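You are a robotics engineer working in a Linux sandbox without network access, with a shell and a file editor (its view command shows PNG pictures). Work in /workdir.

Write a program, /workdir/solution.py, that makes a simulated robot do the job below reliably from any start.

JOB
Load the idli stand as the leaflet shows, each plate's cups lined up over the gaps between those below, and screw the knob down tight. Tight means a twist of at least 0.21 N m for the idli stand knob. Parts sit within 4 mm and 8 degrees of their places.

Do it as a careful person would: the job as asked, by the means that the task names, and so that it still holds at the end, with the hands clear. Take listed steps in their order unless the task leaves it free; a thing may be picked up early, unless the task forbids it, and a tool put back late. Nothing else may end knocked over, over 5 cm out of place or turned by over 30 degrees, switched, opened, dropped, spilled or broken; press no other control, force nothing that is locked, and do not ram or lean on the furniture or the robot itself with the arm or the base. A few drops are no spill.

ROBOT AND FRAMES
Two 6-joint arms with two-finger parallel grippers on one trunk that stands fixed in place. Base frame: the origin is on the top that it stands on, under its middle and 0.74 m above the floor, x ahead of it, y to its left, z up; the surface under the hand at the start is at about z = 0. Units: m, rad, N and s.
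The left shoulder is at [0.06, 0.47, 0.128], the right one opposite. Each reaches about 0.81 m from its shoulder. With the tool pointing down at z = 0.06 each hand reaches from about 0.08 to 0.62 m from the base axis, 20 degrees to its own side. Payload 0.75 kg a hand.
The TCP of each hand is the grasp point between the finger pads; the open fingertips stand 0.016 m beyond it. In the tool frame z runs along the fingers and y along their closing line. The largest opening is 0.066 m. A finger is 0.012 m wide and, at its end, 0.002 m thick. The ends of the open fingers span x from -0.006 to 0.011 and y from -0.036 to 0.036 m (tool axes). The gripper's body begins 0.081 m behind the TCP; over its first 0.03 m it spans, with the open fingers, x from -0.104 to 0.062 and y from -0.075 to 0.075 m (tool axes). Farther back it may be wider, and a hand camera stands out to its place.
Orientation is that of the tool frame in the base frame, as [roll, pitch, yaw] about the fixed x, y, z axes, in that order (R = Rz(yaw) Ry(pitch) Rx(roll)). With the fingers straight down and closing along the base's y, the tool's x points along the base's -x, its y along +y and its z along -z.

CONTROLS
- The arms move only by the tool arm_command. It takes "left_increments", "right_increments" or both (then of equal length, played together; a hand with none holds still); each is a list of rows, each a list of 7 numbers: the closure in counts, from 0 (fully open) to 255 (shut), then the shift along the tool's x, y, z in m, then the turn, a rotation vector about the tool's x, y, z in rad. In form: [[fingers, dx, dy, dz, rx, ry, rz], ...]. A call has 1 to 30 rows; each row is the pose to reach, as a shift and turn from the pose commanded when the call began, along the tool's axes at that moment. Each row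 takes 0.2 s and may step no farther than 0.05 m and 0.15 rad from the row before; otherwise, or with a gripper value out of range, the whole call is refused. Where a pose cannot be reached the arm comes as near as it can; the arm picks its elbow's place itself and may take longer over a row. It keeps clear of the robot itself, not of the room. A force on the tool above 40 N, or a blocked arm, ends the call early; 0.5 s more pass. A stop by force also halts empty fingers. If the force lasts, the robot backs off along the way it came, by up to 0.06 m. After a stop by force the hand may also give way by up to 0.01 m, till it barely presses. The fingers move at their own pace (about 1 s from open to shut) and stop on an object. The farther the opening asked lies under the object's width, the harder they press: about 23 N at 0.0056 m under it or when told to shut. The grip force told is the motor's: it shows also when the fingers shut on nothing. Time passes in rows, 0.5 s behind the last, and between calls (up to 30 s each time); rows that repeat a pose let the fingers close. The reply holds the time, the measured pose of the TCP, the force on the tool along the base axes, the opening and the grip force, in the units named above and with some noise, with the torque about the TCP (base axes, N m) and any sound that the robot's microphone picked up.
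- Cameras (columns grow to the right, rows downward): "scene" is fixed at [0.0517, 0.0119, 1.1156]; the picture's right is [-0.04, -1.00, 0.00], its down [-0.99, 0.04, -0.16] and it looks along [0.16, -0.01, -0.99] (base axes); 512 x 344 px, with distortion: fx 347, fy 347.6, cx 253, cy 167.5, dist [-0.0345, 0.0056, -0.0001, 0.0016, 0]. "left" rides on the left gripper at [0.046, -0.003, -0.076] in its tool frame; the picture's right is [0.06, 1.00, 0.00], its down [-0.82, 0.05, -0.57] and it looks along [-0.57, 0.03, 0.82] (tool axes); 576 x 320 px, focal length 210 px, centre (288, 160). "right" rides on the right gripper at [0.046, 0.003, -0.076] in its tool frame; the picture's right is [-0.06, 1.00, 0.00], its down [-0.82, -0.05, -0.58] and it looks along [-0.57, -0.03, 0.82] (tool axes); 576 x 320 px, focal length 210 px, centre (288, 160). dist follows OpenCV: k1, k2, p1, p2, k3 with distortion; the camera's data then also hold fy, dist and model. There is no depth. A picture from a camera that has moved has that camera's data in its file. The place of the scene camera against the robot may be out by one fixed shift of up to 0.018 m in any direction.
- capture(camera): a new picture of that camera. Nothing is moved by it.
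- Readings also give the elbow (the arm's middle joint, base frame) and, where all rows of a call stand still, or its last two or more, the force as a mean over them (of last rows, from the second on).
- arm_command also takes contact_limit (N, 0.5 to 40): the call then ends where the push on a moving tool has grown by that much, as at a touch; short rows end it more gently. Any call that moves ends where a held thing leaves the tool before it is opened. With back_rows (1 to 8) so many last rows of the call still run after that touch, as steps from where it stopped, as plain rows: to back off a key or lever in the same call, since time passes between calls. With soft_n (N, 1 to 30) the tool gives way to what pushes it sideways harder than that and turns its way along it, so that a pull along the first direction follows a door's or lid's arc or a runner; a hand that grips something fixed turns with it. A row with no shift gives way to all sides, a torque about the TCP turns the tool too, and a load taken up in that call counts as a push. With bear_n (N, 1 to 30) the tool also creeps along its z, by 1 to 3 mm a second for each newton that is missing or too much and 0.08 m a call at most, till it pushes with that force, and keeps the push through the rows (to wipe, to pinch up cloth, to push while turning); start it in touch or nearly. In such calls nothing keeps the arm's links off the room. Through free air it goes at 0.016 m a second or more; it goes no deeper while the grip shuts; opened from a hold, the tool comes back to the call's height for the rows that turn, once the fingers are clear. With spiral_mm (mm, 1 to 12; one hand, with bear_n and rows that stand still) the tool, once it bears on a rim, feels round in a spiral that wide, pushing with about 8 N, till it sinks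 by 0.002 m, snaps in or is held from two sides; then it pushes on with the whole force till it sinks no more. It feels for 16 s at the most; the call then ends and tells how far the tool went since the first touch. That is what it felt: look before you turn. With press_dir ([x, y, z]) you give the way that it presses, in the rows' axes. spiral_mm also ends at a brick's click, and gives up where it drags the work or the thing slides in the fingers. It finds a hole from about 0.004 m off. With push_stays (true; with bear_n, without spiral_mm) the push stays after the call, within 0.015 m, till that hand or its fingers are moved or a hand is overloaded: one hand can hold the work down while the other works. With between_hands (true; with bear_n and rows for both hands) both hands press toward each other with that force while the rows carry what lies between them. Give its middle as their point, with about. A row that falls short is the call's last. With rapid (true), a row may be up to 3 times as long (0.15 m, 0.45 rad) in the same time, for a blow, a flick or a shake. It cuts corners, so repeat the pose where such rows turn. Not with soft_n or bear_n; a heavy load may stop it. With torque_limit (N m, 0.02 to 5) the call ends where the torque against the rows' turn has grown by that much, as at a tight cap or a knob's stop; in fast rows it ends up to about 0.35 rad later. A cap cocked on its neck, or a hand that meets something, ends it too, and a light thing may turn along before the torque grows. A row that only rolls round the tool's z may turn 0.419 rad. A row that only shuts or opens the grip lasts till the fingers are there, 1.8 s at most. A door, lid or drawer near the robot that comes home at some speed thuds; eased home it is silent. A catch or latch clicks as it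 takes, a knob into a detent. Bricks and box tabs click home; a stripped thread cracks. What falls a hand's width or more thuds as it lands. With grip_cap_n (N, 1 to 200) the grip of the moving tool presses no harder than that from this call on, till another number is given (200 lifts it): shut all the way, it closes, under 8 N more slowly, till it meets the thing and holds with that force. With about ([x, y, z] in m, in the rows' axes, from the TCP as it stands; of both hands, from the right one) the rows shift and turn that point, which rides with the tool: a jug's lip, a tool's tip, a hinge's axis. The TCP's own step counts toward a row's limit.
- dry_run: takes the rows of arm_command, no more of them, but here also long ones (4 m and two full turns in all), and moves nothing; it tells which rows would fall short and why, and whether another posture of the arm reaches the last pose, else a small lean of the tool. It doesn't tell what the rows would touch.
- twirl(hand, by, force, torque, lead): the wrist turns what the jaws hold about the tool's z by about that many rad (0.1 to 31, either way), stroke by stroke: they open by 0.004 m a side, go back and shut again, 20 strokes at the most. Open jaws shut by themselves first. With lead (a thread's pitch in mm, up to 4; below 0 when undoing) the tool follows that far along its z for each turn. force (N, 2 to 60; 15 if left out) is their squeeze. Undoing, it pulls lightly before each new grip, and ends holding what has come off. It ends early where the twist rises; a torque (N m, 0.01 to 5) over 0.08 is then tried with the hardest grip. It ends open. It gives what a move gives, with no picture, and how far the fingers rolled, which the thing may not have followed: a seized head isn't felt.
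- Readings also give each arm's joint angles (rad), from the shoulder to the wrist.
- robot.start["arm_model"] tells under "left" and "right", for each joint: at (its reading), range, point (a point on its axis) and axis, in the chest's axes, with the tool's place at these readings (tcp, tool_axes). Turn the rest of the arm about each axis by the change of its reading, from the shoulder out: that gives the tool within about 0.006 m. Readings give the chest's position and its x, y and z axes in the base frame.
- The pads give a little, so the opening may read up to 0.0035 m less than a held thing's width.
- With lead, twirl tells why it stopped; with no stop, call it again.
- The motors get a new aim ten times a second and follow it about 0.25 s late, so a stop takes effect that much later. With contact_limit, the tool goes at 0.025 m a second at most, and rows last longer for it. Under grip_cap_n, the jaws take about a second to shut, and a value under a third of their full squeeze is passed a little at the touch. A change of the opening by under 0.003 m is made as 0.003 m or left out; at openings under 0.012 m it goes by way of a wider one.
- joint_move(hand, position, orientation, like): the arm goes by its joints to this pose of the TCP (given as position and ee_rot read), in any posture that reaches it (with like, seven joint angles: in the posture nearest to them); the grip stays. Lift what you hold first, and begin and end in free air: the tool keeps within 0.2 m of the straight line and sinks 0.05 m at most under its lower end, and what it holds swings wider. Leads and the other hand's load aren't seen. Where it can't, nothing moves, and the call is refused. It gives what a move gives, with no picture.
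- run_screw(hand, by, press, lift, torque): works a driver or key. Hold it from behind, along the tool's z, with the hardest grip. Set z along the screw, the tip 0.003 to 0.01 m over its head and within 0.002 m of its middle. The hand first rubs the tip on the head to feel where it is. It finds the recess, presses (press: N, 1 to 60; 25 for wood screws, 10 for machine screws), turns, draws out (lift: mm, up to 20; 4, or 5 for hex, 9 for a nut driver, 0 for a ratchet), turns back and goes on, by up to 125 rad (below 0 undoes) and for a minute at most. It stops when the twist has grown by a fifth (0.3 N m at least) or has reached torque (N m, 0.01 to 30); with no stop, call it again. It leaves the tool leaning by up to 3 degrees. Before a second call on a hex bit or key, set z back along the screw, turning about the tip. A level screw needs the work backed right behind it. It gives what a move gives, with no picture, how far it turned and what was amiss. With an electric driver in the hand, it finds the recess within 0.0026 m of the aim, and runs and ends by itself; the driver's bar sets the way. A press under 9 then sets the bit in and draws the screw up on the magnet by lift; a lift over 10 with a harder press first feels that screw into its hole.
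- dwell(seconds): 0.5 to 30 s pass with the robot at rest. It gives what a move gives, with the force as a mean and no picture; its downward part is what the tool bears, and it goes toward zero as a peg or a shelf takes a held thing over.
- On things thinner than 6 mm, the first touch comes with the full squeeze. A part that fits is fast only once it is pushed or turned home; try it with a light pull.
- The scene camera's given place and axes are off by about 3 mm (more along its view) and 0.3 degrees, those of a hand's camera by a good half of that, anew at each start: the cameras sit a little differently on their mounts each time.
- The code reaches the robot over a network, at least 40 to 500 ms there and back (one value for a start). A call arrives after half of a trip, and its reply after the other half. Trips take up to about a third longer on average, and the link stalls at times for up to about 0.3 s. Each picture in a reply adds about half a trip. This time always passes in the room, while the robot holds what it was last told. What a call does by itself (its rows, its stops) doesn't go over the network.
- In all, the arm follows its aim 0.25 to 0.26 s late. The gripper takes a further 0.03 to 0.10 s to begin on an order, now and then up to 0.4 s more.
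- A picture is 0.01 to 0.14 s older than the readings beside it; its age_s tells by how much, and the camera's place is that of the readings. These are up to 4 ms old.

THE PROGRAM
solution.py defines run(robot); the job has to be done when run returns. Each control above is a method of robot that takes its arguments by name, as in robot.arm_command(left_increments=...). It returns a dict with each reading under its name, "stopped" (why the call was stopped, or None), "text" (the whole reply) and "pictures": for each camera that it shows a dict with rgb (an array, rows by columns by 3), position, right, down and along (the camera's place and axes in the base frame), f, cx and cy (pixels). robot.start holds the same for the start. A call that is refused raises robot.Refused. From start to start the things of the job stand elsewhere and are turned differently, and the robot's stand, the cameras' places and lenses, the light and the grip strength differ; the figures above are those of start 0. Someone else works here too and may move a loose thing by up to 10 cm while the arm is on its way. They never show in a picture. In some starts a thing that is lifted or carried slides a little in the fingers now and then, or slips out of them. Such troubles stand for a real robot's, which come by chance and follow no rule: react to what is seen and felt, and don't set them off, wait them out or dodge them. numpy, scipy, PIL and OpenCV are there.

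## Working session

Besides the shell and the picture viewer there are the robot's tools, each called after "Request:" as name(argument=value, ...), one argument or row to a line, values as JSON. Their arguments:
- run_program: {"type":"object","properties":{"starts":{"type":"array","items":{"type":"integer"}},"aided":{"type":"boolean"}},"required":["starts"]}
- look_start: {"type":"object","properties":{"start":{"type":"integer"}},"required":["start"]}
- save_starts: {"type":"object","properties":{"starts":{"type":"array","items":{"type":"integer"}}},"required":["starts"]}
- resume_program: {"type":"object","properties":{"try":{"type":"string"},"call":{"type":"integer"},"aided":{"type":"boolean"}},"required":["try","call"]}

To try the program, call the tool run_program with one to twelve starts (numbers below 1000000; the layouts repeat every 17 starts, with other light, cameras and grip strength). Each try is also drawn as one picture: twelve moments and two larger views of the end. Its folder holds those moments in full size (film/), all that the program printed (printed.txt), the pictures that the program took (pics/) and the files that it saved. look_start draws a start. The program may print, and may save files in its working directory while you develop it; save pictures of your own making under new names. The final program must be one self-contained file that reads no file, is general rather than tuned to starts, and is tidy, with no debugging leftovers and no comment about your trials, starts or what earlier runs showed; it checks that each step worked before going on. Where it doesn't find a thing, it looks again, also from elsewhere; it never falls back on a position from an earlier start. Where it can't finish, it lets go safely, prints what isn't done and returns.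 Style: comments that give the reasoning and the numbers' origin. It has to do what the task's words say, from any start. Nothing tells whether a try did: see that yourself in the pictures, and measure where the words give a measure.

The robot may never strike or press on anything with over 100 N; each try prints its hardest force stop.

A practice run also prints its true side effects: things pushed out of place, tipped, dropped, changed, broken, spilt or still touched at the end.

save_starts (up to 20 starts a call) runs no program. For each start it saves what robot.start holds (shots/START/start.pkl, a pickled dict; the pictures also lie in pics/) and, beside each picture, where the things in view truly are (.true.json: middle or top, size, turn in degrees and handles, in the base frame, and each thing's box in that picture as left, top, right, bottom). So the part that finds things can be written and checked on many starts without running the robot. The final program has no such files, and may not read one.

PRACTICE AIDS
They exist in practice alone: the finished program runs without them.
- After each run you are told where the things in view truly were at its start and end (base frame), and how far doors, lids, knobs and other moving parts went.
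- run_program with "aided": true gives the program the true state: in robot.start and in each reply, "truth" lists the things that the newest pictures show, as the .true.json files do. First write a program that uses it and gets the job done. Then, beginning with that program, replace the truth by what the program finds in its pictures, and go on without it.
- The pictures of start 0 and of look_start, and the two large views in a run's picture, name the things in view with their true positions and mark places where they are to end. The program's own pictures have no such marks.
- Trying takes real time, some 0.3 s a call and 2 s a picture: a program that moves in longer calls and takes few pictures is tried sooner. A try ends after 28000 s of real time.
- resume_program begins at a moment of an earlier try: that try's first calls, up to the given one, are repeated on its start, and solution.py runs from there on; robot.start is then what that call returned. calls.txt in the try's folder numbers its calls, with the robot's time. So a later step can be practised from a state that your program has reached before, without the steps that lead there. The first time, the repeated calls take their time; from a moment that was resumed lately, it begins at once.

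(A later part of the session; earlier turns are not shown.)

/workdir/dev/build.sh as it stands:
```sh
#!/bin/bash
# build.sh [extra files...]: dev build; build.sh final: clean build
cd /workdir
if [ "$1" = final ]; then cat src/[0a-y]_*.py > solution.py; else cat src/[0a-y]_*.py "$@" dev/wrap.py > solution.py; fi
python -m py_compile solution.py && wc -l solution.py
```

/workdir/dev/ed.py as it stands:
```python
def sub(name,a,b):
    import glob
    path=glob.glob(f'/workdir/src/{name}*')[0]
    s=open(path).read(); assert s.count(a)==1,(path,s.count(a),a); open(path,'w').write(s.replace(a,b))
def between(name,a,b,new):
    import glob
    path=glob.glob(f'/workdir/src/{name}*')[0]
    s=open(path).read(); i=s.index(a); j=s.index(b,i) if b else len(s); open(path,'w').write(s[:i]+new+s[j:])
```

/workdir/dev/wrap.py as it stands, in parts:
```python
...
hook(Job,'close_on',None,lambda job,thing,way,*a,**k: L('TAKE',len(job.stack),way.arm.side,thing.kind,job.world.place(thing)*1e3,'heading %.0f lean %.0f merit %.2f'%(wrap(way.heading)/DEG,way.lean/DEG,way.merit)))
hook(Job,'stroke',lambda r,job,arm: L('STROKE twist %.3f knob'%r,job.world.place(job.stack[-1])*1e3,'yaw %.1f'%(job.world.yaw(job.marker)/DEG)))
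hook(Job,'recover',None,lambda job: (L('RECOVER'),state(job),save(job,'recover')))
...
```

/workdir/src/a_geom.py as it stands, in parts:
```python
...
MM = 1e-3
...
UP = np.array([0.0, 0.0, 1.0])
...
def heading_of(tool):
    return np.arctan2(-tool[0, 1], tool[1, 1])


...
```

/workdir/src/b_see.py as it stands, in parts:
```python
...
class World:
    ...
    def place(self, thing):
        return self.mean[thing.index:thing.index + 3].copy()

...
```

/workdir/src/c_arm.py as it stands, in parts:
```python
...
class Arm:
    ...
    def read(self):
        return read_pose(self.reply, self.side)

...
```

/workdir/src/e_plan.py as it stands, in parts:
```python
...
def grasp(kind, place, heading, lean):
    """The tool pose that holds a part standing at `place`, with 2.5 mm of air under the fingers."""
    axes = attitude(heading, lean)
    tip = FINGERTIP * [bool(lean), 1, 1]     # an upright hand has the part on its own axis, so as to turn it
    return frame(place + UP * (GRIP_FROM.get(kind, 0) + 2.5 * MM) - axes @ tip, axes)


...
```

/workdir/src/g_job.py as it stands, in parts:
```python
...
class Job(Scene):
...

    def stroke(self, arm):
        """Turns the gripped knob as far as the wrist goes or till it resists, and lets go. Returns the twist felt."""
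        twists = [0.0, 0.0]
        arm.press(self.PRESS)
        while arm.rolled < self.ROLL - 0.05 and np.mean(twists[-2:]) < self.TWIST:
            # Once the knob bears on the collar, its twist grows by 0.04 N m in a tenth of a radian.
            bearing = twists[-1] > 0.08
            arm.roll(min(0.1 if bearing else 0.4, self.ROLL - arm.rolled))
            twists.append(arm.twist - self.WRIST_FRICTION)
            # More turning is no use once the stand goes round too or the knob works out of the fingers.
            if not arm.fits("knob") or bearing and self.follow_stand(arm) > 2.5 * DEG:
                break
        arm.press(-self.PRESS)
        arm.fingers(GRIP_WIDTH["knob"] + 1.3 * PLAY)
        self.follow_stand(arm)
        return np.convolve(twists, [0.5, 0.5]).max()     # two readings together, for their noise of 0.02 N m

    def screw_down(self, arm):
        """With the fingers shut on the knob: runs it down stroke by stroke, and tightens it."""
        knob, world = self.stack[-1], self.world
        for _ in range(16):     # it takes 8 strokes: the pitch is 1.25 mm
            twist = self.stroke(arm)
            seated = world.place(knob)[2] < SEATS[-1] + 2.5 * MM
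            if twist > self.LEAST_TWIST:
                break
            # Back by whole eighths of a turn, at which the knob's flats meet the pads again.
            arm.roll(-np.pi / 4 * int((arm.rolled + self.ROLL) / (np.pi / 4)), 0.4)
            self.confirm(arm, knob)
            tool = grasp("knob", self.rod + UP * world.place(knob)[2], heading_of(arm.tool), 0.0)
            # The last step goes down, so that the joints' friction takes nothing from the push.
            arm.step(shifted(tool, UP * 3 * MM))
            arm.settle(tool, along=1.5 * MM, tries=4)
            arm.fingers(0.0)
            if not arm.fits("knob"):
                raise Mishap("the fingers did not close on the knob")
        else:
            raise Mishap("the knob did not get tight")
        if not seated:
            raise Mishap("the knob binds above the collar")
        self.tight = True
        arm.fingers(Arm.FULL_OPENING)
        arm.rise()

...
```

View /workdir/runs/022_start1/film.png

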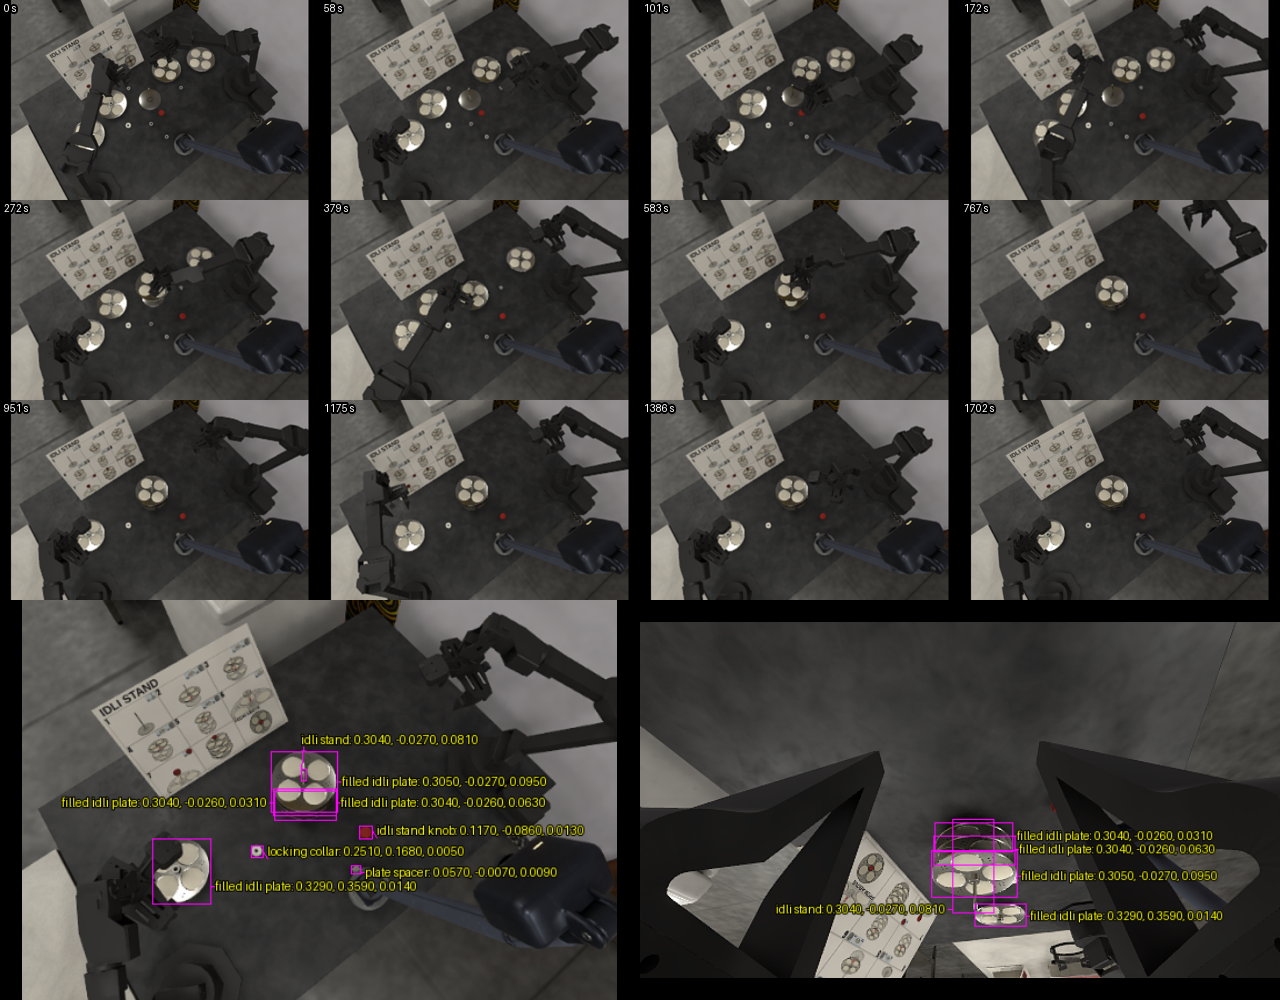

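```bash
cd /workdir && awk '/SCREW/{f=1} f' runs/022_start9/trace.txt | grep "roll\|STROKE\|SCREW\|fingers l 0.000\|fingers r 0.000" | cut -c1-170 | head -90
```

```text
[673 1215] SCREW
[675 1218]  roll 0.40 None [352.3  65.9 177.2] [ 6.6 -8.9 17.3] T 0.04 w 0.0293 q5 -0.529 aim 0.533 st [0.352, 0.06] y-166 | pl 0.017 y-1 | pl 0.049 y-136 | pl 0.081 y-1 
[676 1220]  roll 0.40 None [353.4  65.9 176.9] [-6.7 10.3  5.3] T 0.09 w 0.0293 q5 -0.923 aim 0.933 st [0.352, 0.06] y-166 | pl 0.017 y-1 | pl 0.049 y-136 | pl 0.081 y-1 
[677 1222]  roll 0.40 None [354.1  65.4 177. ] [-1.7  4.2  7.3] T 0.08 w 0.0293 q5 -1.325 aim 1.333 st [0.352, 0.061] y-166 | pl 0.017 y-1 | pl 0.049 y-136 | pl 0.081 y-1
[678 1223]  roll 0.40 None [354.7  64.8 176.5] [ 5.9 -7.5 15.1] T 0.08 w 0.0293 q5 -1.726 aim 1.733 st [0.352, 0.061] y-166 | pl 0.017 y-1 | pl 0.049 y-136 | pl 0.081 y-1
[679 1225]  roll 0.40 None [354.9  64.2 176.6] [ 10.4 -13.1  17.3] T 0.13 w 0.0293 q5 -2.124 aim 2.133 st [0.352, 0.061] y-166 | pl 0.017 y-1 | pl 0.049 y-136 | pl 0.081 
[680 1226]  roll 0.10 None [354.7  64.1 176.5] [-4.4  7.7  3.8] T 0.1 w 0.0291 q5 -2.224 aim 2.233 st [0.352, 0.061] y-166 | pl 0.017 y-1 | pl 0.049 y-136 | pl 0.081 y-1 
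[682 1228]  roll 0.17 None [354.4  63.4 175.6] [-2.6  5.5  2.1] T 0.09 w 0.0291 q5 -2.393 aim 2.400 st [0.352, 0.061] y-166 | pl 0.017 y-1 | pl 0.049 y-136 | pl 0.081 y-1
[685 1232] STROKE twist 0.079 knob [353.56  65.59 156.12] yaw 44.8
[687 1237]  roll -4.71 None [352.   66.  171.7] [ 5.6 -9.2  4.8] T -0.02 w 0.0502 q5 2.302 aim -2.312 st [0.352, 0.061] y-166 | pl 0.017 y-1 | pl 0.049 y-136 | pl 0.081 y
[692 1244]  fingers l 0.000 w 29.4 f 19.9
[694 1247]  roll 0.40 None [353.   66.  178.1] [-3.7  6.6 -1.7] T 0.06 w 0.0294 q5 1.913 aim -1.906 st [0.351, 0.061] y-166 | pl 0.017 y-1 | pl 0.049 y-136 | pl 0.081 y-1
[695 1249]  roll 0.40 None [352.6  65.6 178. ] [0.5 0.3 0. ] T 0.1 w 0.0294 q5 1.511 aim -1.506 st [0.35, 0.061] y-167 | pl 0.017 y-2 | pl 0.049 y-137 | pl 0.081 y-2 | pl
[696 1251]  roll 0.40 None [352.8  65.  178.1] [ 7.2 -9.2  4.1] T 0.08 w 0.0294 q5 1.112 aim -1.106 st [0.35, 0.061] y-167 | pl 0.017 y-2 | pl 0.049 y-137 | pl 0.081 y-2 
[697 1252]  roll 0.40 None [352.5  64.6 178.2] [-0.4 -0.7 -0.2] T 0.07 w 0.0294 q5 0.707 aim -0.706 st [0.35, 0.062] y-167 | pl 0.017 y-2 | pl 0.049 y-137 | pl 0.081 y-2 
[698 1254]  roll 0.40 None [351.9  64.3 178. ] [ 3.3 -5.6  1.2] T 0.08 w 0.0294 q5 0.311 aim -0.306 st [0.35, 0.062] y-167 | pl 0.017 y-2 | pl 0.049 y-137 | pl 0.081 y-2 
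[699 1256]  roll 0.40 None [351.4  63.8 177.9] [  7.6 -12.8   6.3] T 0.05 w 0.0294 q5 -0.089 aim 0.094 st [0.35, 0.062] y-167 | pl 0.017 y-2 | pl 0.049 y-137 | pl 0.081 y
[700 1257]  roll 0.40 None [350.9  63.  177.7] [ 6.  -9.1  3.7] T 0.02 w 0.0294 q5 -0.496 aim 0.494 st [0.35, 0.062] y-167 | pl 0.017 y-2 | pl 0.049 y-137 | pl 0.081 y-2 
[701 1259]  roll 0.40 None [348.9  64.  177.3] [-4.3  4.6  0.7] T 0.08 w 0.0293 q5 -0.888 aim 0.894 st [0.349, 0.063] y-168 | pl 0.017 y-3 | pl 0.049 y-138 | pl 0.081 y-3
[702 1261]  roll 0.40 None [348.5  64.3 177.2] [  6.5 -13.    8.4] T 0.08 w 0.0294 q5 -1.29 aim 1.294 st [0.349, 0.063] y-168 | pl 0.017 y-3 | pl 0.049 y-138 | pl 0.081 y
[703 1262]  roll 0.40 None [348.1  64.8 177.1] [-1.1 -2.1  3. ] T 0.08 w 0.0294 q5 -1.691 aim 1.694 st [0.349, 0.063] y-168 | pl 0.017 y-3 | pl 0.049 y-138 | pl 0.081 y-4
[704 1264]  roll 0.40 None [347.8  65.6 177.1] [-13.2  15.6  -2.3] T 0.05 w 0.0293 q5 -2.089 aim 2.094 st [0.349, 0.063] y-168 | pl 0.017 y-4 | pl 0.049 y-138 | pl 0.081 
[705 1266]  roll 0.31 None [348.1  66.  177.1] [-1.9  0.8  2.3] T 0.11 w 0.0293 q5 -2.395 aim 2.400 st [0.349, 0.063] y-168 | pl 0.017 y-4 | pl 0.049 y-138 | pl 0.081 y-4
[708 1269] STROKE twist 0.056 knob [351.26  67.96 155.79] yaw 42.4
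[710 1274]  roll -4.71 None [350.8  65.2 181.6] [ 3.8 -7.6  2. ] T -0.03 w 0.0502 q5 2.307 aim -2.312 st [0.349, 0.063] y-168 | pl 0.017 y-4 | pl 0.049 y-138 | pl 0.081 y
[715 1282]  fingers l 0.000 w 29.4 f 20.2
[717 1284]  roll 0.40 None [350.7  67.5 177.9] [ 4.4 -8.5  3.1] T 0.09 w 0.0294 q5 1.911 aim -1.910 st [0.349, 0.063] y-168 | pl 0.017 y-4 | pl 0.049 y-139 | pl 0.081 y-4
[718 1286]  roll 0.40 None [350.9  67.3 177.9] [ 3.7 -8.8  3.3] T 0.08 w 0.0294 q5 1.511 aim -1.510 st [0.349, 0.063] y-168 | pl 0.017 y-4 | pl 0.049 y-139 | pl 0.081 y-4
[719 1288]  roll 0.40 None [350.6  67.  177.9] [ 3.7 -6.8  3.1] T 0.07 w 0.0294 q5 1.114 aim -1.110 st [0.349, 0.063] y-168 | pl 0.017 y-4 | pl 0.049 y-139 | pl 0.081 y-4
[720 1289]  roll 0.40 None [350.4  66.5 177.9] [ 6.  -9.4  5.1] T 0.07 w 0.0294 q5 0.712 aim -0.710 st [0.349, 0.063] y-169 | pl 0.017 y-4 | pl 0.049 y-139 | pl 0.081 y-4
[721 1291]  roll 0.40 None [350.5  66.  177.6] [-0.4 -1.4  0.5] T 0.08 w 0.0294 q5 0.316 aim -0.310 st [0.349, 0.063] y-169 | pl 0.017 y-4 | pl 0.049 y-139 | pl 0.081 y-4
[722 1293]  roll 0.40 None [350.7  67.8 177.5] [  7.2 -10.1   4.9] T 0.07 w 0.0294 q5 -0.084 aim 0.090 st [0.35, 0.066] y-166 | pl 0.017 y-2 | pl 0.049 y-136 | pl 0.081 y
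[723 1294]  roll 0.40 None [350.2  67.7 177.4] [ 3.  -8.2  2.7] T 0.09 w 0.0293 q5 -0.489 aim 0.490 st [0.35, 0.066] y-166 | pl 0.017 y-2 | pl 0.049 y-136 | pl 0.081 y-2 
[724 1296]  roll 0.40 None [349.8  67.8 177.5] [ 3.2 -7.5  3.5] T 0.07 w 0.0293 q5 -0.887 aim 0.890 st [0.35, 0.066] y-166 | pl 0.017 y-2 | pl 0.049 y-136 | pl 0.081 y-2 
[725 1298]  roll 0.40 None [349.3  68.1 177.4] [  5.5 -10.    6.1] T 0.1 w 0.0293 q5 -1.288 aim 1.290 st [0.35, 0.066] y-166 | pl 0.017 y-2 | pl 0.049 y-136 | pl 0.081 y-
[726 1300]  roll 0.40 None [348.9  68.3 177.2] [ 4.8 -8.2  7.6] T 0.05 w 0.0293 q5 -1.686 aim 1.690 st [0.35, 0.066] y-166 | pl 0.017 y-2 | pl 0.049 y-136 | pl 0.081 y-2 
[727 1301]  roll 0.40 None [348.7  68.8 177.1] [ 2.2 -6.   5.1] T 0.05 w 0.0293 q5 -2.084 aim 2.090 st [0.35, 0.066] y-166 | pl 0.017 y-2 | pl 0.049 y-136 | pl 0.081 y-2 
[728 1303]  roll 0.31 None [348.8  69.1 176.8] [ 3.3 -7.3  5.3] T 0.05 w 0.0293 q5 -2.396 aim 2.400 st [0.35, 0.066] y-166 | pl 0.017 y-2 | pl 0.049 y-136 | pl 0.081 y-2 
[731 1306] STROKE twist 0.048 knob [351.36  70.93 155.14] yaw 44.2
[733 1312]  roll -4.71 None [351.   70.5 179.2] [ 0.5  1.2 -6. ] T -0.04 w 0.0502 q5 2.307 aim -2.312 st [0.35, 0.066] y-166 | pl 0.017 y-2 | pl 0.049 y-136 | pl 0.081 y-
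[740 1322]  fingers l 0.000 w 29.4 f 20.2
[742 1324]  roll 0.40 None [350.6  69.5 178. ] [ 11.5 -17.9  13.6] T 0.09 w 0.0294 q5 1.915 aim -1.913 st [0.35, 0.066] y-166 | pl 0.017 y-2 | pl 0.049 y-137 | pl 0.081 y
[743 1326]  roll 0.40 None [350.7  69.5 177.9] [ 4.3 -8.3  5.9] T 0.09 w 0.0294 q5 1.52 aim -1.513 st [0.35, 0.066] y-166 | pl 0.017 y-2 | pl 0.049 y-137 | pl 0.081 y-2 |
[744 1328]  roll 0.40 None [350.8  69.3 177.9] [ 3.2 -5.9  1.7] T 0.14 w 0.0294 q5 1.117 aim -1.113 st [0.35, 0.066] y-166 | pl 0.017 y-2 | pl 0.049 y-137 | pl 0.081 y-2 
[745 1329]  roll 0.10 None [350.6  69.4 178. ] [ 2.6 -6.4  1.2] T 0.08 w 0.0294 q5 1.016 aim -1.013 st [0.35, 0.066] y-166 | pl 0.017 y-2 | pl 0.049 y-137 | pl 0.081 y-2 
[747 1332]  roll 0.40 None [350.5  69.2 178. ] [ 2.6 -6.4  2.7] T 0.08 w 0.0294 q5 0.616 aim -0.613 st [0.35, 0.066] y-166 | pl 0.017 y-2 | pl 0.049 y-137 | pl 0.081 y-2 
[748 1333]  roll 0.40 None [350.4  69.1 177.9] [-0.9 -1.7  0.5] T 0.09 w 0.0294 q5 0.215 aim -0.213 st [0.35, 0.066] y-166 | pl 0.017 y-2 | pl 0.049 y-137 | pl 0.081 y-2 
[749 1335]  roll 0.40 None [350.2  69.  177.8] [ 3.6 -8.   5. ] T 0.09 w 0.0294 q5 -0.187 aim 0.187 st [0.35, 0.066] y-166 | pl 0.017 y-2 | pl 0.049 y-137 | pl 0.081 y-2 
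[750 1337]  roll 0.40 None [350.1  68.9 177.8] [ 0.2 -5.8  2.5] T 0.05 w 0.0294 q5 -0.586 aim 0.587 st [0.35, 0.066] y-166 | pl 0.017 y-2 | pl 0.049 y-136 | pl 0.081 y-2 
[751 1338]  roll 0.40 None [349.9  69.  177.7] [ 5.2 -9.7  5.6] T 0.09 w 0.0294 q5 -0.984 aim 0.987 st [0.35, 0.066] y-166 | pl 0.017 y-2 | pl 0.049 y-137 | pl 0.081 y-2 
[752 1340]  roll 0.40 None [349.7  69.2 177.6] [-3.4  1.5 -0.3] T 0.08 w 0.0294 q5 -1.386 aim 1.387 st [0.35, 0.066] y-166 | pl 0.017 y-2 | pl 0.049 y-137 | pl 0.081 y-2 
[753 1342]  roll 0.40 None [349.6  69.4 177.5] [-3.3  3.3 -0.1] T 0.09 w 0.0294 q5 -1.78 aim 1.787 st [0.35, 0.066] y-166 | pl 0.017 y-2 | pl 0.049 y-137 | pl 0.081 y-2 |
[754 1344]  roll 0.40 None [349.6  69.7 177.3] [-2.9  1.9 -0.4] T 0.05 w 0.0294 q5 -2.178 aim 2.187 st [0.35, 0.066] y-166 | pl 0.017 y-2 | pl 0.049 y-137 | pl 0.081 y-2 
[755 1345]  roll 0.21 None [349.6  69.7 177.2] [  7.2 -13.    8.7] T 0.04 w 0.0294 q5 -2.395 aim 2.400 st [0.35, 0.066] y-166 | pl 0.017 y-2 | pl 0.049 y-137 | pl 0.081 y
[758 1348] STROKE twist 0.084 knob [351.03  71.9  153.99] yaw 44.1
[760 1354]  roll -4.71 None [352.1  72.1 179.8] [ 12.6 -16.1   4.1] T -0.06 w 0.0504 q5 2.304 aim -2.312 st [0.349, 0.067] y-166 | pl 0.017 y-2 | pl 0.049 y-137 | pl 0.08
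[767 1364]  fingers l 0.000 w 29.4 f 20.1
[769 1367]  roll 0.40 None [350.1  72.  177.2] [-5.1  8.1 -1.6] T 0.02 w 0.0294 q5 1.915 aim -1.913 st [0.349, 0.067] y-166 | pl 0.017 y-2 | pl 0.049 y-137 | pl 0.081 y-2
[770 1368]  roll 0.40 None [350.2  71.9 177.2] [-6.   9.5 -2.6] T 0.06 w 0.0294 q5 1.515 aim -1.513 st [0.349, 0.067] y-166 | pl 0.017 y-2 | pl 0.049 y-137 | pl 0.081 y-2
[771 1370]  roll 0.40 None [350.4  72.  177.1] [ 2.  -1.3  0.3] T 0.11 w 0.0294 q5 1.119 aim -1.113 st [0.348, 0.068] y-166 | pl 0.017 y-1 | pl 0.049 y-136 | pl 0.081 y-2
[772 1372]  roll 0.40 None [350.4  72.  177.1] [-10.4  15.7  -5.9] T 0.07 w 0.0294 q5 0.716 aim -0.713 st [0.348, 0.069] y-166 | pl 0.017 y-1 | pl 0.049 y-136 | pl 0.081 
[773 1374]  roll 0.40 None [350.1  71.4 177. ] [  7.8 -11.    7.3] T 0.06 w 0.0294 q5 0.316 aim -0.313 st [0.348, 0.069] y-166 | pl 0.017 y-1 | pl 0.049 y-136 | pl 0.081 
[774 1375]  roll 0.40 None [349.7  70.9 177. ] [ 4.9 -5.6  1.9] T 0.05 w 0.0294 q5 -0.084 aim 0.087 st [0.348, 0.069] y-166 | pl 0.017 y-1 | pl 0.049 y-136 | pl 0.081 y-1
[775 1377]  roll 0.40 None [349.   70.9 177. ] [ 2.9 -2.8  0.6] T 0.07 w 0.0294 q5 -0.483 aim 0.487 st [0.348, 0.069] y-165 | pl 0.017 y-1 | pl 0.049 y-136 | pl 0.081 y-1
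[776 1379]  roll 0.40 None [348.6  70.9 176.8] [ 2.8 -4.3  2.7] T 0.07 w 0.0294 q5 -0.887 aim 0.887 st [0.348, 0.069] y-165 | pl 0.017 y-1 | pl 0.049 y-136 | pl 0.081 y-1
[777 1380]  roll 0.40 None [348.   70.9 176.7] [-8.2  8.6 -0.1] T 0.08 w 0.0294 q5 -1.281 aim 1.287 st [0.348, 0.069] y-165 | pl 0.017 y-1 | pl 0.049 y-136 | pl 0.081 y-1
[778 1382]  roll 0.40 None [347.7  71.4 176.6] [-15.   18.5  -5.8] T 0.08 w 0.0294 q5 -1.684 aim 1.687 st [0.348, 0.069] y-165 | pl 0.017 y-1 | pl 0.049 y-136 | pl 0.081 
[779 1384]  roll 0.40 None [348.1  72.  176.3] [-1.1  1.1  0.8] T 0.08 w 0.0294 q5 -2.084 aim 2.087 st [0.349, 0.069] y-166 | pl 0.017 y-1 | pl 0.049 y-136 | pl 0.081 y-1
[780 1386]  roll 0.31 None [348.5  72.3 176.3] [-4.2  6.1  0.3] T 0.09 w 0.0294 q5 -2.395 aim 2.400 st [0.349, 0.069] y-166 | pl 0.017 y-2 | pl 0.049 y-137 | pl 0.081 y-2
[783 1388] STROKE twist 0.056 knob [351.01  74.13 153.39] yaw 44.1
[785 1394]  roll -4.71 None [349.6  71.6 179.1] [-2.8  5.3 -7.9] T -0.01 w 0.0504 q5 2.306 aim -2.312 st [0.35, 0.069] y-166 | pl 0.017 y-2 | pl 0.049 y-137 | pl 0.081 y-
[792 1404]  fingers l 0.000 w 29.4 f 20.3
[794 1407]  roll 0.40 None [351.5  74.1 176.7] [-9.2 14.1  4.2] T 0.11 w 0.0294 q5 1.904 aim -1.907 st [0.35, 0.069] y-166 | pl 0.017 y-2 | pl 0.049 y-137 | pl 0.081 y-2 
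[795 1408]  roll 0.40 None [352.1  73.5 176.5] [-7.1 12.6  3.3] T 0.06 w 0.0294 q5 1.51 aim -1.507 st [0.35, 0.069] y-166 | pl 0.017 y-2 | pl 0.049 y-137 | pl 0.081 y-2 |
[796 1410]  roll 0.40 None [352.4  72.8 176.6] [ 2.8 -1.3 11.4] T 0.07 w 0.0294 q5 1.112 aim -1.107 st [0.349, 0.069] y-166 | pl 0.017 y-2 | pl 0.049 y-137 | pl 0.081 y-2
[797 1412]  roll 0.40 None [352.4  71.8 176.4] [ 1.1 -1.2  9.1] T 0.09 w 0.0294 q5 0.712 aim -0.707 st [0.349, 0.069] y-166 | pl 0.017 y-2 | pl 0.049 y-137 | pl 0.081 y-2
[798 1414]  roll 0.40 None [352.   70.9 176.5] [-3.4  4.1  6.3] T 0.09 w 0.0294 q5 0.312 aim -0.307 st [0.349, 0.069] y-166 | pl 0.017 y-2 | pl 0.049 y-137 | pl 0.081 y-2
[799 1415]  roll 0.40 None [351.   70.1 176.2] [ 11.  -15.4  18.8] T 0.09 w 0.0294 q5 -0.091 aim 0.093 st [0.349, 0.069] y-166 | pl 0.017 y-2 | pl 0.049 y-137 | pl 0.081 
[800 1417]  roll 0.40 None [350.1  69.7 176.3] [  7.  -11.5  18.8] T 0.06 w 0.0294 q5 -0.494 aim 0.493 st [0.349, 0.069] y-166 | pl 0.017 y-2 | pl 0.049 y-137 | pl 0.081 
[801 1419]  roll 0.40 None [349.4  69.8 176.1] [  9.8 -15.5  21.7] T 0.04 w 0.0294 q5 -0.887 aim 0.893 st [0.349, 0.069] y-166 | pl 0.017 y-2 | pl 0.049 y-137 | pl 0.081 
[802 1420]  roll 0.40 None [348.4  70.3 175.9] [-2.1  2.4  9.4] T 0.07 w 0.0294 q5 -1.292 aim 1.293 st [0.349, 0.069] y-166 | pl 0.017 y-2 | pl 0.049 y-137 | pl 0.081 y-2
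[803 1422]  roll 0.40 None [347.8  70.9 175.6] [ 4.6 -6.7 16.5] T 0.07 w 0.0294 q5 -1.689 aim 1.693 st [0.349, 0.069] y-166 | pl 0.017 y-2 | pl 0.049 y-137 | pl 0.081 y-2
[804 1424]  roll 0.40 None [347.4  71.7 175.5] [ 0.4 -4.6 17. ] T 0.05 w 0.0294 q5 -2.091 aim 2.093 st [0.349, 0.069] y-166 | pl 0.017 y-2 | pl 0.049 y-137 | pl 0.081 y-2
[805 1426]  roll 0.31 None [347.6  72.5 175.4] [-8.1  9.6  5.8] T 0.1 w 0.0294 q5 -2.395 aim 2.400 st [0.349, 0.069] y-166 | pl 0.017 y-2 | pl 0.049 y-137 | pl 0.081 y-2 
[808 1429] STROKE twist 0.058 knob [351.02  74.12 152.61] yaw 44.0
[810 1434]  roll -4.71 None [350.1  72.9 175.5] [-0.7  3.3  0.5] T -0.04 w 0.0504 q5 2.307 aim -2.312 st [0.349, 0.069] y-166 | pl 0.017 y-2 | pl 0.049 y-137 | pl 0.081 y
[816 1443]  fingers l 0.000 w 29.4 f 20.4
[818 1446]  roll 0.40 None [350.6  73.9 175.9] [ 12.4 -16.    9.4] T 0.12 w 0.0294 q5 1.916 aim -1.910 st [0.349, 0.069] y-166 | pl 0.017 y-2 | pl 0.049 y-137 | pl 0.081 
[819 1447]  roll 0.10 None [350.7  73.8 175.8] [ 11.6 -16.2  10.1] T 0.11 w 0.0294 q5 1.815 aim -1.810 st [0.349, 0.069] y-166 | pl 0.017 y-2 | pl 0.049 y-137 | pl 0.081 
[821 1450]  roll 0.40 None [350.9  73.5 175.6] [ 11.8 -14.6   8.7] T 0.11 w 0.0294 q5 1.41 aim -1.410 st [0.349, 0.069] y-166 | pl 0.017 y-2 | pl 0.049 y-137 | pl 0.081 y
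```

```bash
cd /workdir && awk '/SCREW/{f=1} f' runs/022_start7/trace.txt | grep "roll\|STROKE\|SCREW\|fingers l 0.000\|fingers r 0.000" | cut -c1-190 | tail -24
```

```text
[786 1310]  roll 0.40 None [305.1 -33.  173.6] [-10.  -14.8  -5.5] T 0.06 w 0.0293 q5 -0.717 aim -0.712 st [0.302, -0.033] y-100 | pl 0.017 y-89 | pl 0.049 y-44 | pl 0.081 y-179 | pl 0.113 y
[787 1311]  roll 0.40 None [304.9 -33.  173.5] [1.1 3.4 1. ] T 0.06 w 0.0293 q5 -0.312 aim -0.312 st [0.302, -0.033] y-100 | pl 0.017 y-89 | pl 0.049 y-44 | pl 0.081 y-179 | pl 0.113 y136 | 
[788 1313]  roll 0.40 None [304.6 -33.  173.4] [0.6 2.3 0.4] T 0.08 w 0.0293 q5 0.086 aim 0.088 st [0.302, -0.033] y-100 | pl 0.017 y-89 | pl 0.049 y-44 | pl 0.081 y-179 | pl 0.113 y136 | co
[789 1314]  roll 0.40 None [304.4 -33.1 173.3] [-0.1  1.3  1.9] T 0.05 w 0.0293 q5 0.49 aim 0.488 st [0.302, -0.033] y-100 | pl 0.017 y-89 | pl 0.049 y-44 | pl 0.081 y-179 | pl 0.113 y136 | 
[790 1316]  roll 0.40 None [304.2 -33.  173.2] [0.2 3.5 1.7] T 0.04 w 0.0293 q5 0.892 aim 0.888 st [0.302, -0.033] y-100 | pl 0.017 y-89 | pl 0.049 y-44 | pl 0.081 y-179 | pl 0.113 y136 | co
[791 1318]  roll 0.40 None [304.2 -32.7 173. ] [3.4 9.6 3.9] T 0.07 w 0.0293 q5 1.288 aim 1.288 st [0.302, -0.033] y-100 | pl 0.017 y-89 | pl 0.049 y-44 | pl 0.081 y-179 | pl 0.113 y136 | co
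[792 1319]  roll 0.40 None [304.1 -32.3 173. ] [1.2 1.8 1.6] T 0.08 w 0.0293 q5 1.686 aim 1.688 st [0.302, -0.033] y-100 | pl 0.017 y-89 | pl 0.049 y-44 | pl 0.081 y-179 | pl 0.113 y136 | co
[793 1321]  roll 0.40 None [304.2 -32.1 172.9] [2.  6.1 3. ] T 0.07 w 0.0293 q5 2.089 aim 2.088 st [0.302, -0.033] y-100 | pl 0.017 y-89 | pl 0.049 y-44 | pl 0.081 y-179 | pl 0.113 y136 | co
[794 1322]  roll 0.31 None [304.4 -32.  172.9] [-1.   1.3 -0.8] T 0.09 w 0.0293 q5 2.398 aim 2.400 st [0.302, -0.033] y-100 | pl 0.017 y-89 | pl 0.049 y-44 | pl 0.081 y-179 | pl 0.113 y136 |
[797 1325] STROKE twist 0.048 knob [305.81 -32.62 149.93] yaw -43.7
[799 1330]  roll -4.71 None [305.7 -33.9 175.6] [-0.1 -1.2 -5.8] T -0.08 w 0.0502 q5 -2.307 aim -2.312 st [0.302, -0.033] y-100 | pl 0.017 y-89 | pl 0.049 y-44 | pl 0.081 y-179 | pl 0.113 y1
[806 1340]  fingers r 0.000 w 29.3 f 28.6
[808 1343]  roll 0.40 None [304.6 -32.4 171.2] [-3.7 -7.1 11. ] T 0.05 w 0.0293 q5 -1.909 aim -1.906 st [0.302, -0.033] y-100 | pl 0.017 y-89 | pl 0.049 y-44 | pl 0.081 y-179 | pl 0.113 y136
[809 1344]  roll 0.40 None [304.6 -32.4 171.1] [ 0.7  0.1 14.1] T 0.08 w 0.0293 q5 -1.506 aim -1.506 st [0.302, -0.033] y-100 | pl 0.017 y-89 | pl 0.049 y-44 | pl 0.081 y-179 | pl 0.113 y136
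[810 1346]  roll 0.40 None [304.7 -32.4 171. ] [ 1.5  0.8 14.6] T 0.09 w 0.0293 q5 -1.11 aim -1.106 st [0.302, -0.033] y-100 | pl 0.017 y-89 | pl 0.049 y-44 | pl 0.081 y-179 | pl 0.113 y136 
[811 1348]  roll 0.40 None [304.8 -32.2 170.9] [ 3.   4.8 17.6] T 0.08 w 0.0293 q5 -0.714 aim -0.706 st [0.302, -0.033] y-100 | pl 0.017 y-89 | pl 0.049 y-44 | pl 0.081 y-179 | pl 0.113 y135
[812 1349]  roll 0.40 None [304.8 -32.2 170.8] [ 3.8  4.6 18.9] T 0.17 w 0.0293 q5 -0.319 aim -0.306 st [0.302, -0.033] y-100 | pl 0.017 y-89 | pl 0.049 y-44 | pl 0.081 y-180 | pl 0.113 y135
[813 1350]  roll 0.10 None [304.8 -32.3 170.7] [ 4.7  7.9 19.1] T 0.23 w 0.0293 q5 -0.223 aim -0.206 st [0.302, -0.033] y-100 | pl 0.017 y-89 | pl 0.049 y-45 | pl 0.081 y-180 | pl 0.113 y135
[817 1354] STROKE twist 0.163 knob [305.37 -32.79 148.86] yaw -45.3
[818 1356]  roll -1.57 None [304.7 -33.2 168.2] [-2.4 -3.5  0.1] T -0.04 w 0.0502 q5 -1.77 aim -1.777 st [0.302, -0.033] y-100 | pl 0.017 y-89 | pl 0.049 y-45 | pl 0.081 y-180 | pl 0.113 y13
[824 1364]  fingers r 0.000 w 29.3 f 28.2
[826 1367]  roll 0.40 None [305.7 -33.  171.6] [-0.7 -2.5 -0.2] T 0.41 w 0.0293 q5 -1.398 aim -1.372 st [0.302, -0.033] y-100 | pl 0.017 y-89 | pl 0.049 y-45 | pl 0.081 y-180 | pl 0.113 y135
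[827 1368]  roll 0.10 None [305.4 -33.1 171.6] [-1.7 -4.6 -0.2] T 0.48 w 0.0293 q5 -1.3 aim -1.272 st [0.302, -0.033] y-102 | pl 0.017 y-91 | pl 0.049 y-47 | pl 0.081 y178 | pl 0.113 y133 | 
[831 1372] STROKE twist 0.414 knob [305.69 -33.61 148.95] yaw -48.8
```

```bash
cd /workdir && python - <<'E'
exec(open('dev/ed.py').read())
sub('g','''    def stroke(self, arm):
        """Turns the gripped knob as far as the wrist goes or till it resists, and lets go. Returns the twist felt."""
        twists = [0.0, 0.0]
''','''    def stroke(self, arm, seated):
        """Turns the gripped knob as far as the wrist goes or till it resists, and lets go. Returns the twist felt."""
        twists = [0.0, 0.0]
''')
sub('g','''            bearing = twists[-1] > 0.08
''','''            bearing = twists[-1] > 0.08 or seated
''')
sub('g','''        knob, world = self.stack[-1], self.world
        for _ in range(16):     # it takes 8 strokes: the pitch is 1.25 mm
            twist = self.stroke(arm)
''','''        knob, world, home, twist = self.stack[-1], self.world, self.rod, 0.0
        for _ in range(16):     # it takes 8 strokes: the pitch is 1.25 mm
            twist = self.stroke(arm, twist > 0.12)
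''')
sub('g','''            tool = grasp("knob", self.rod + UP * world.place(knob)[2], heading_of(arm.tool), 0.0)
''','''            # A grip that is off centre walks the stand, so it is put off centre toward where the stand was.
            spot = self.rod + np.clip(0.3 * (home - self.rod), -1.2 * MM, 1.2 * MM)
            tool = grasp("knob", spot + UP * world.place(knob)[2], heading_of(arm.tool), 0.0)
''')
E
sed -i "s/hook(Job,'stroke',lambda r,job,arm:/hook(Job,'stroke',lambda r,job,arm,*a:/" dev/wrap.py; dev/build.sh
```

```text
1575 solution.py
```

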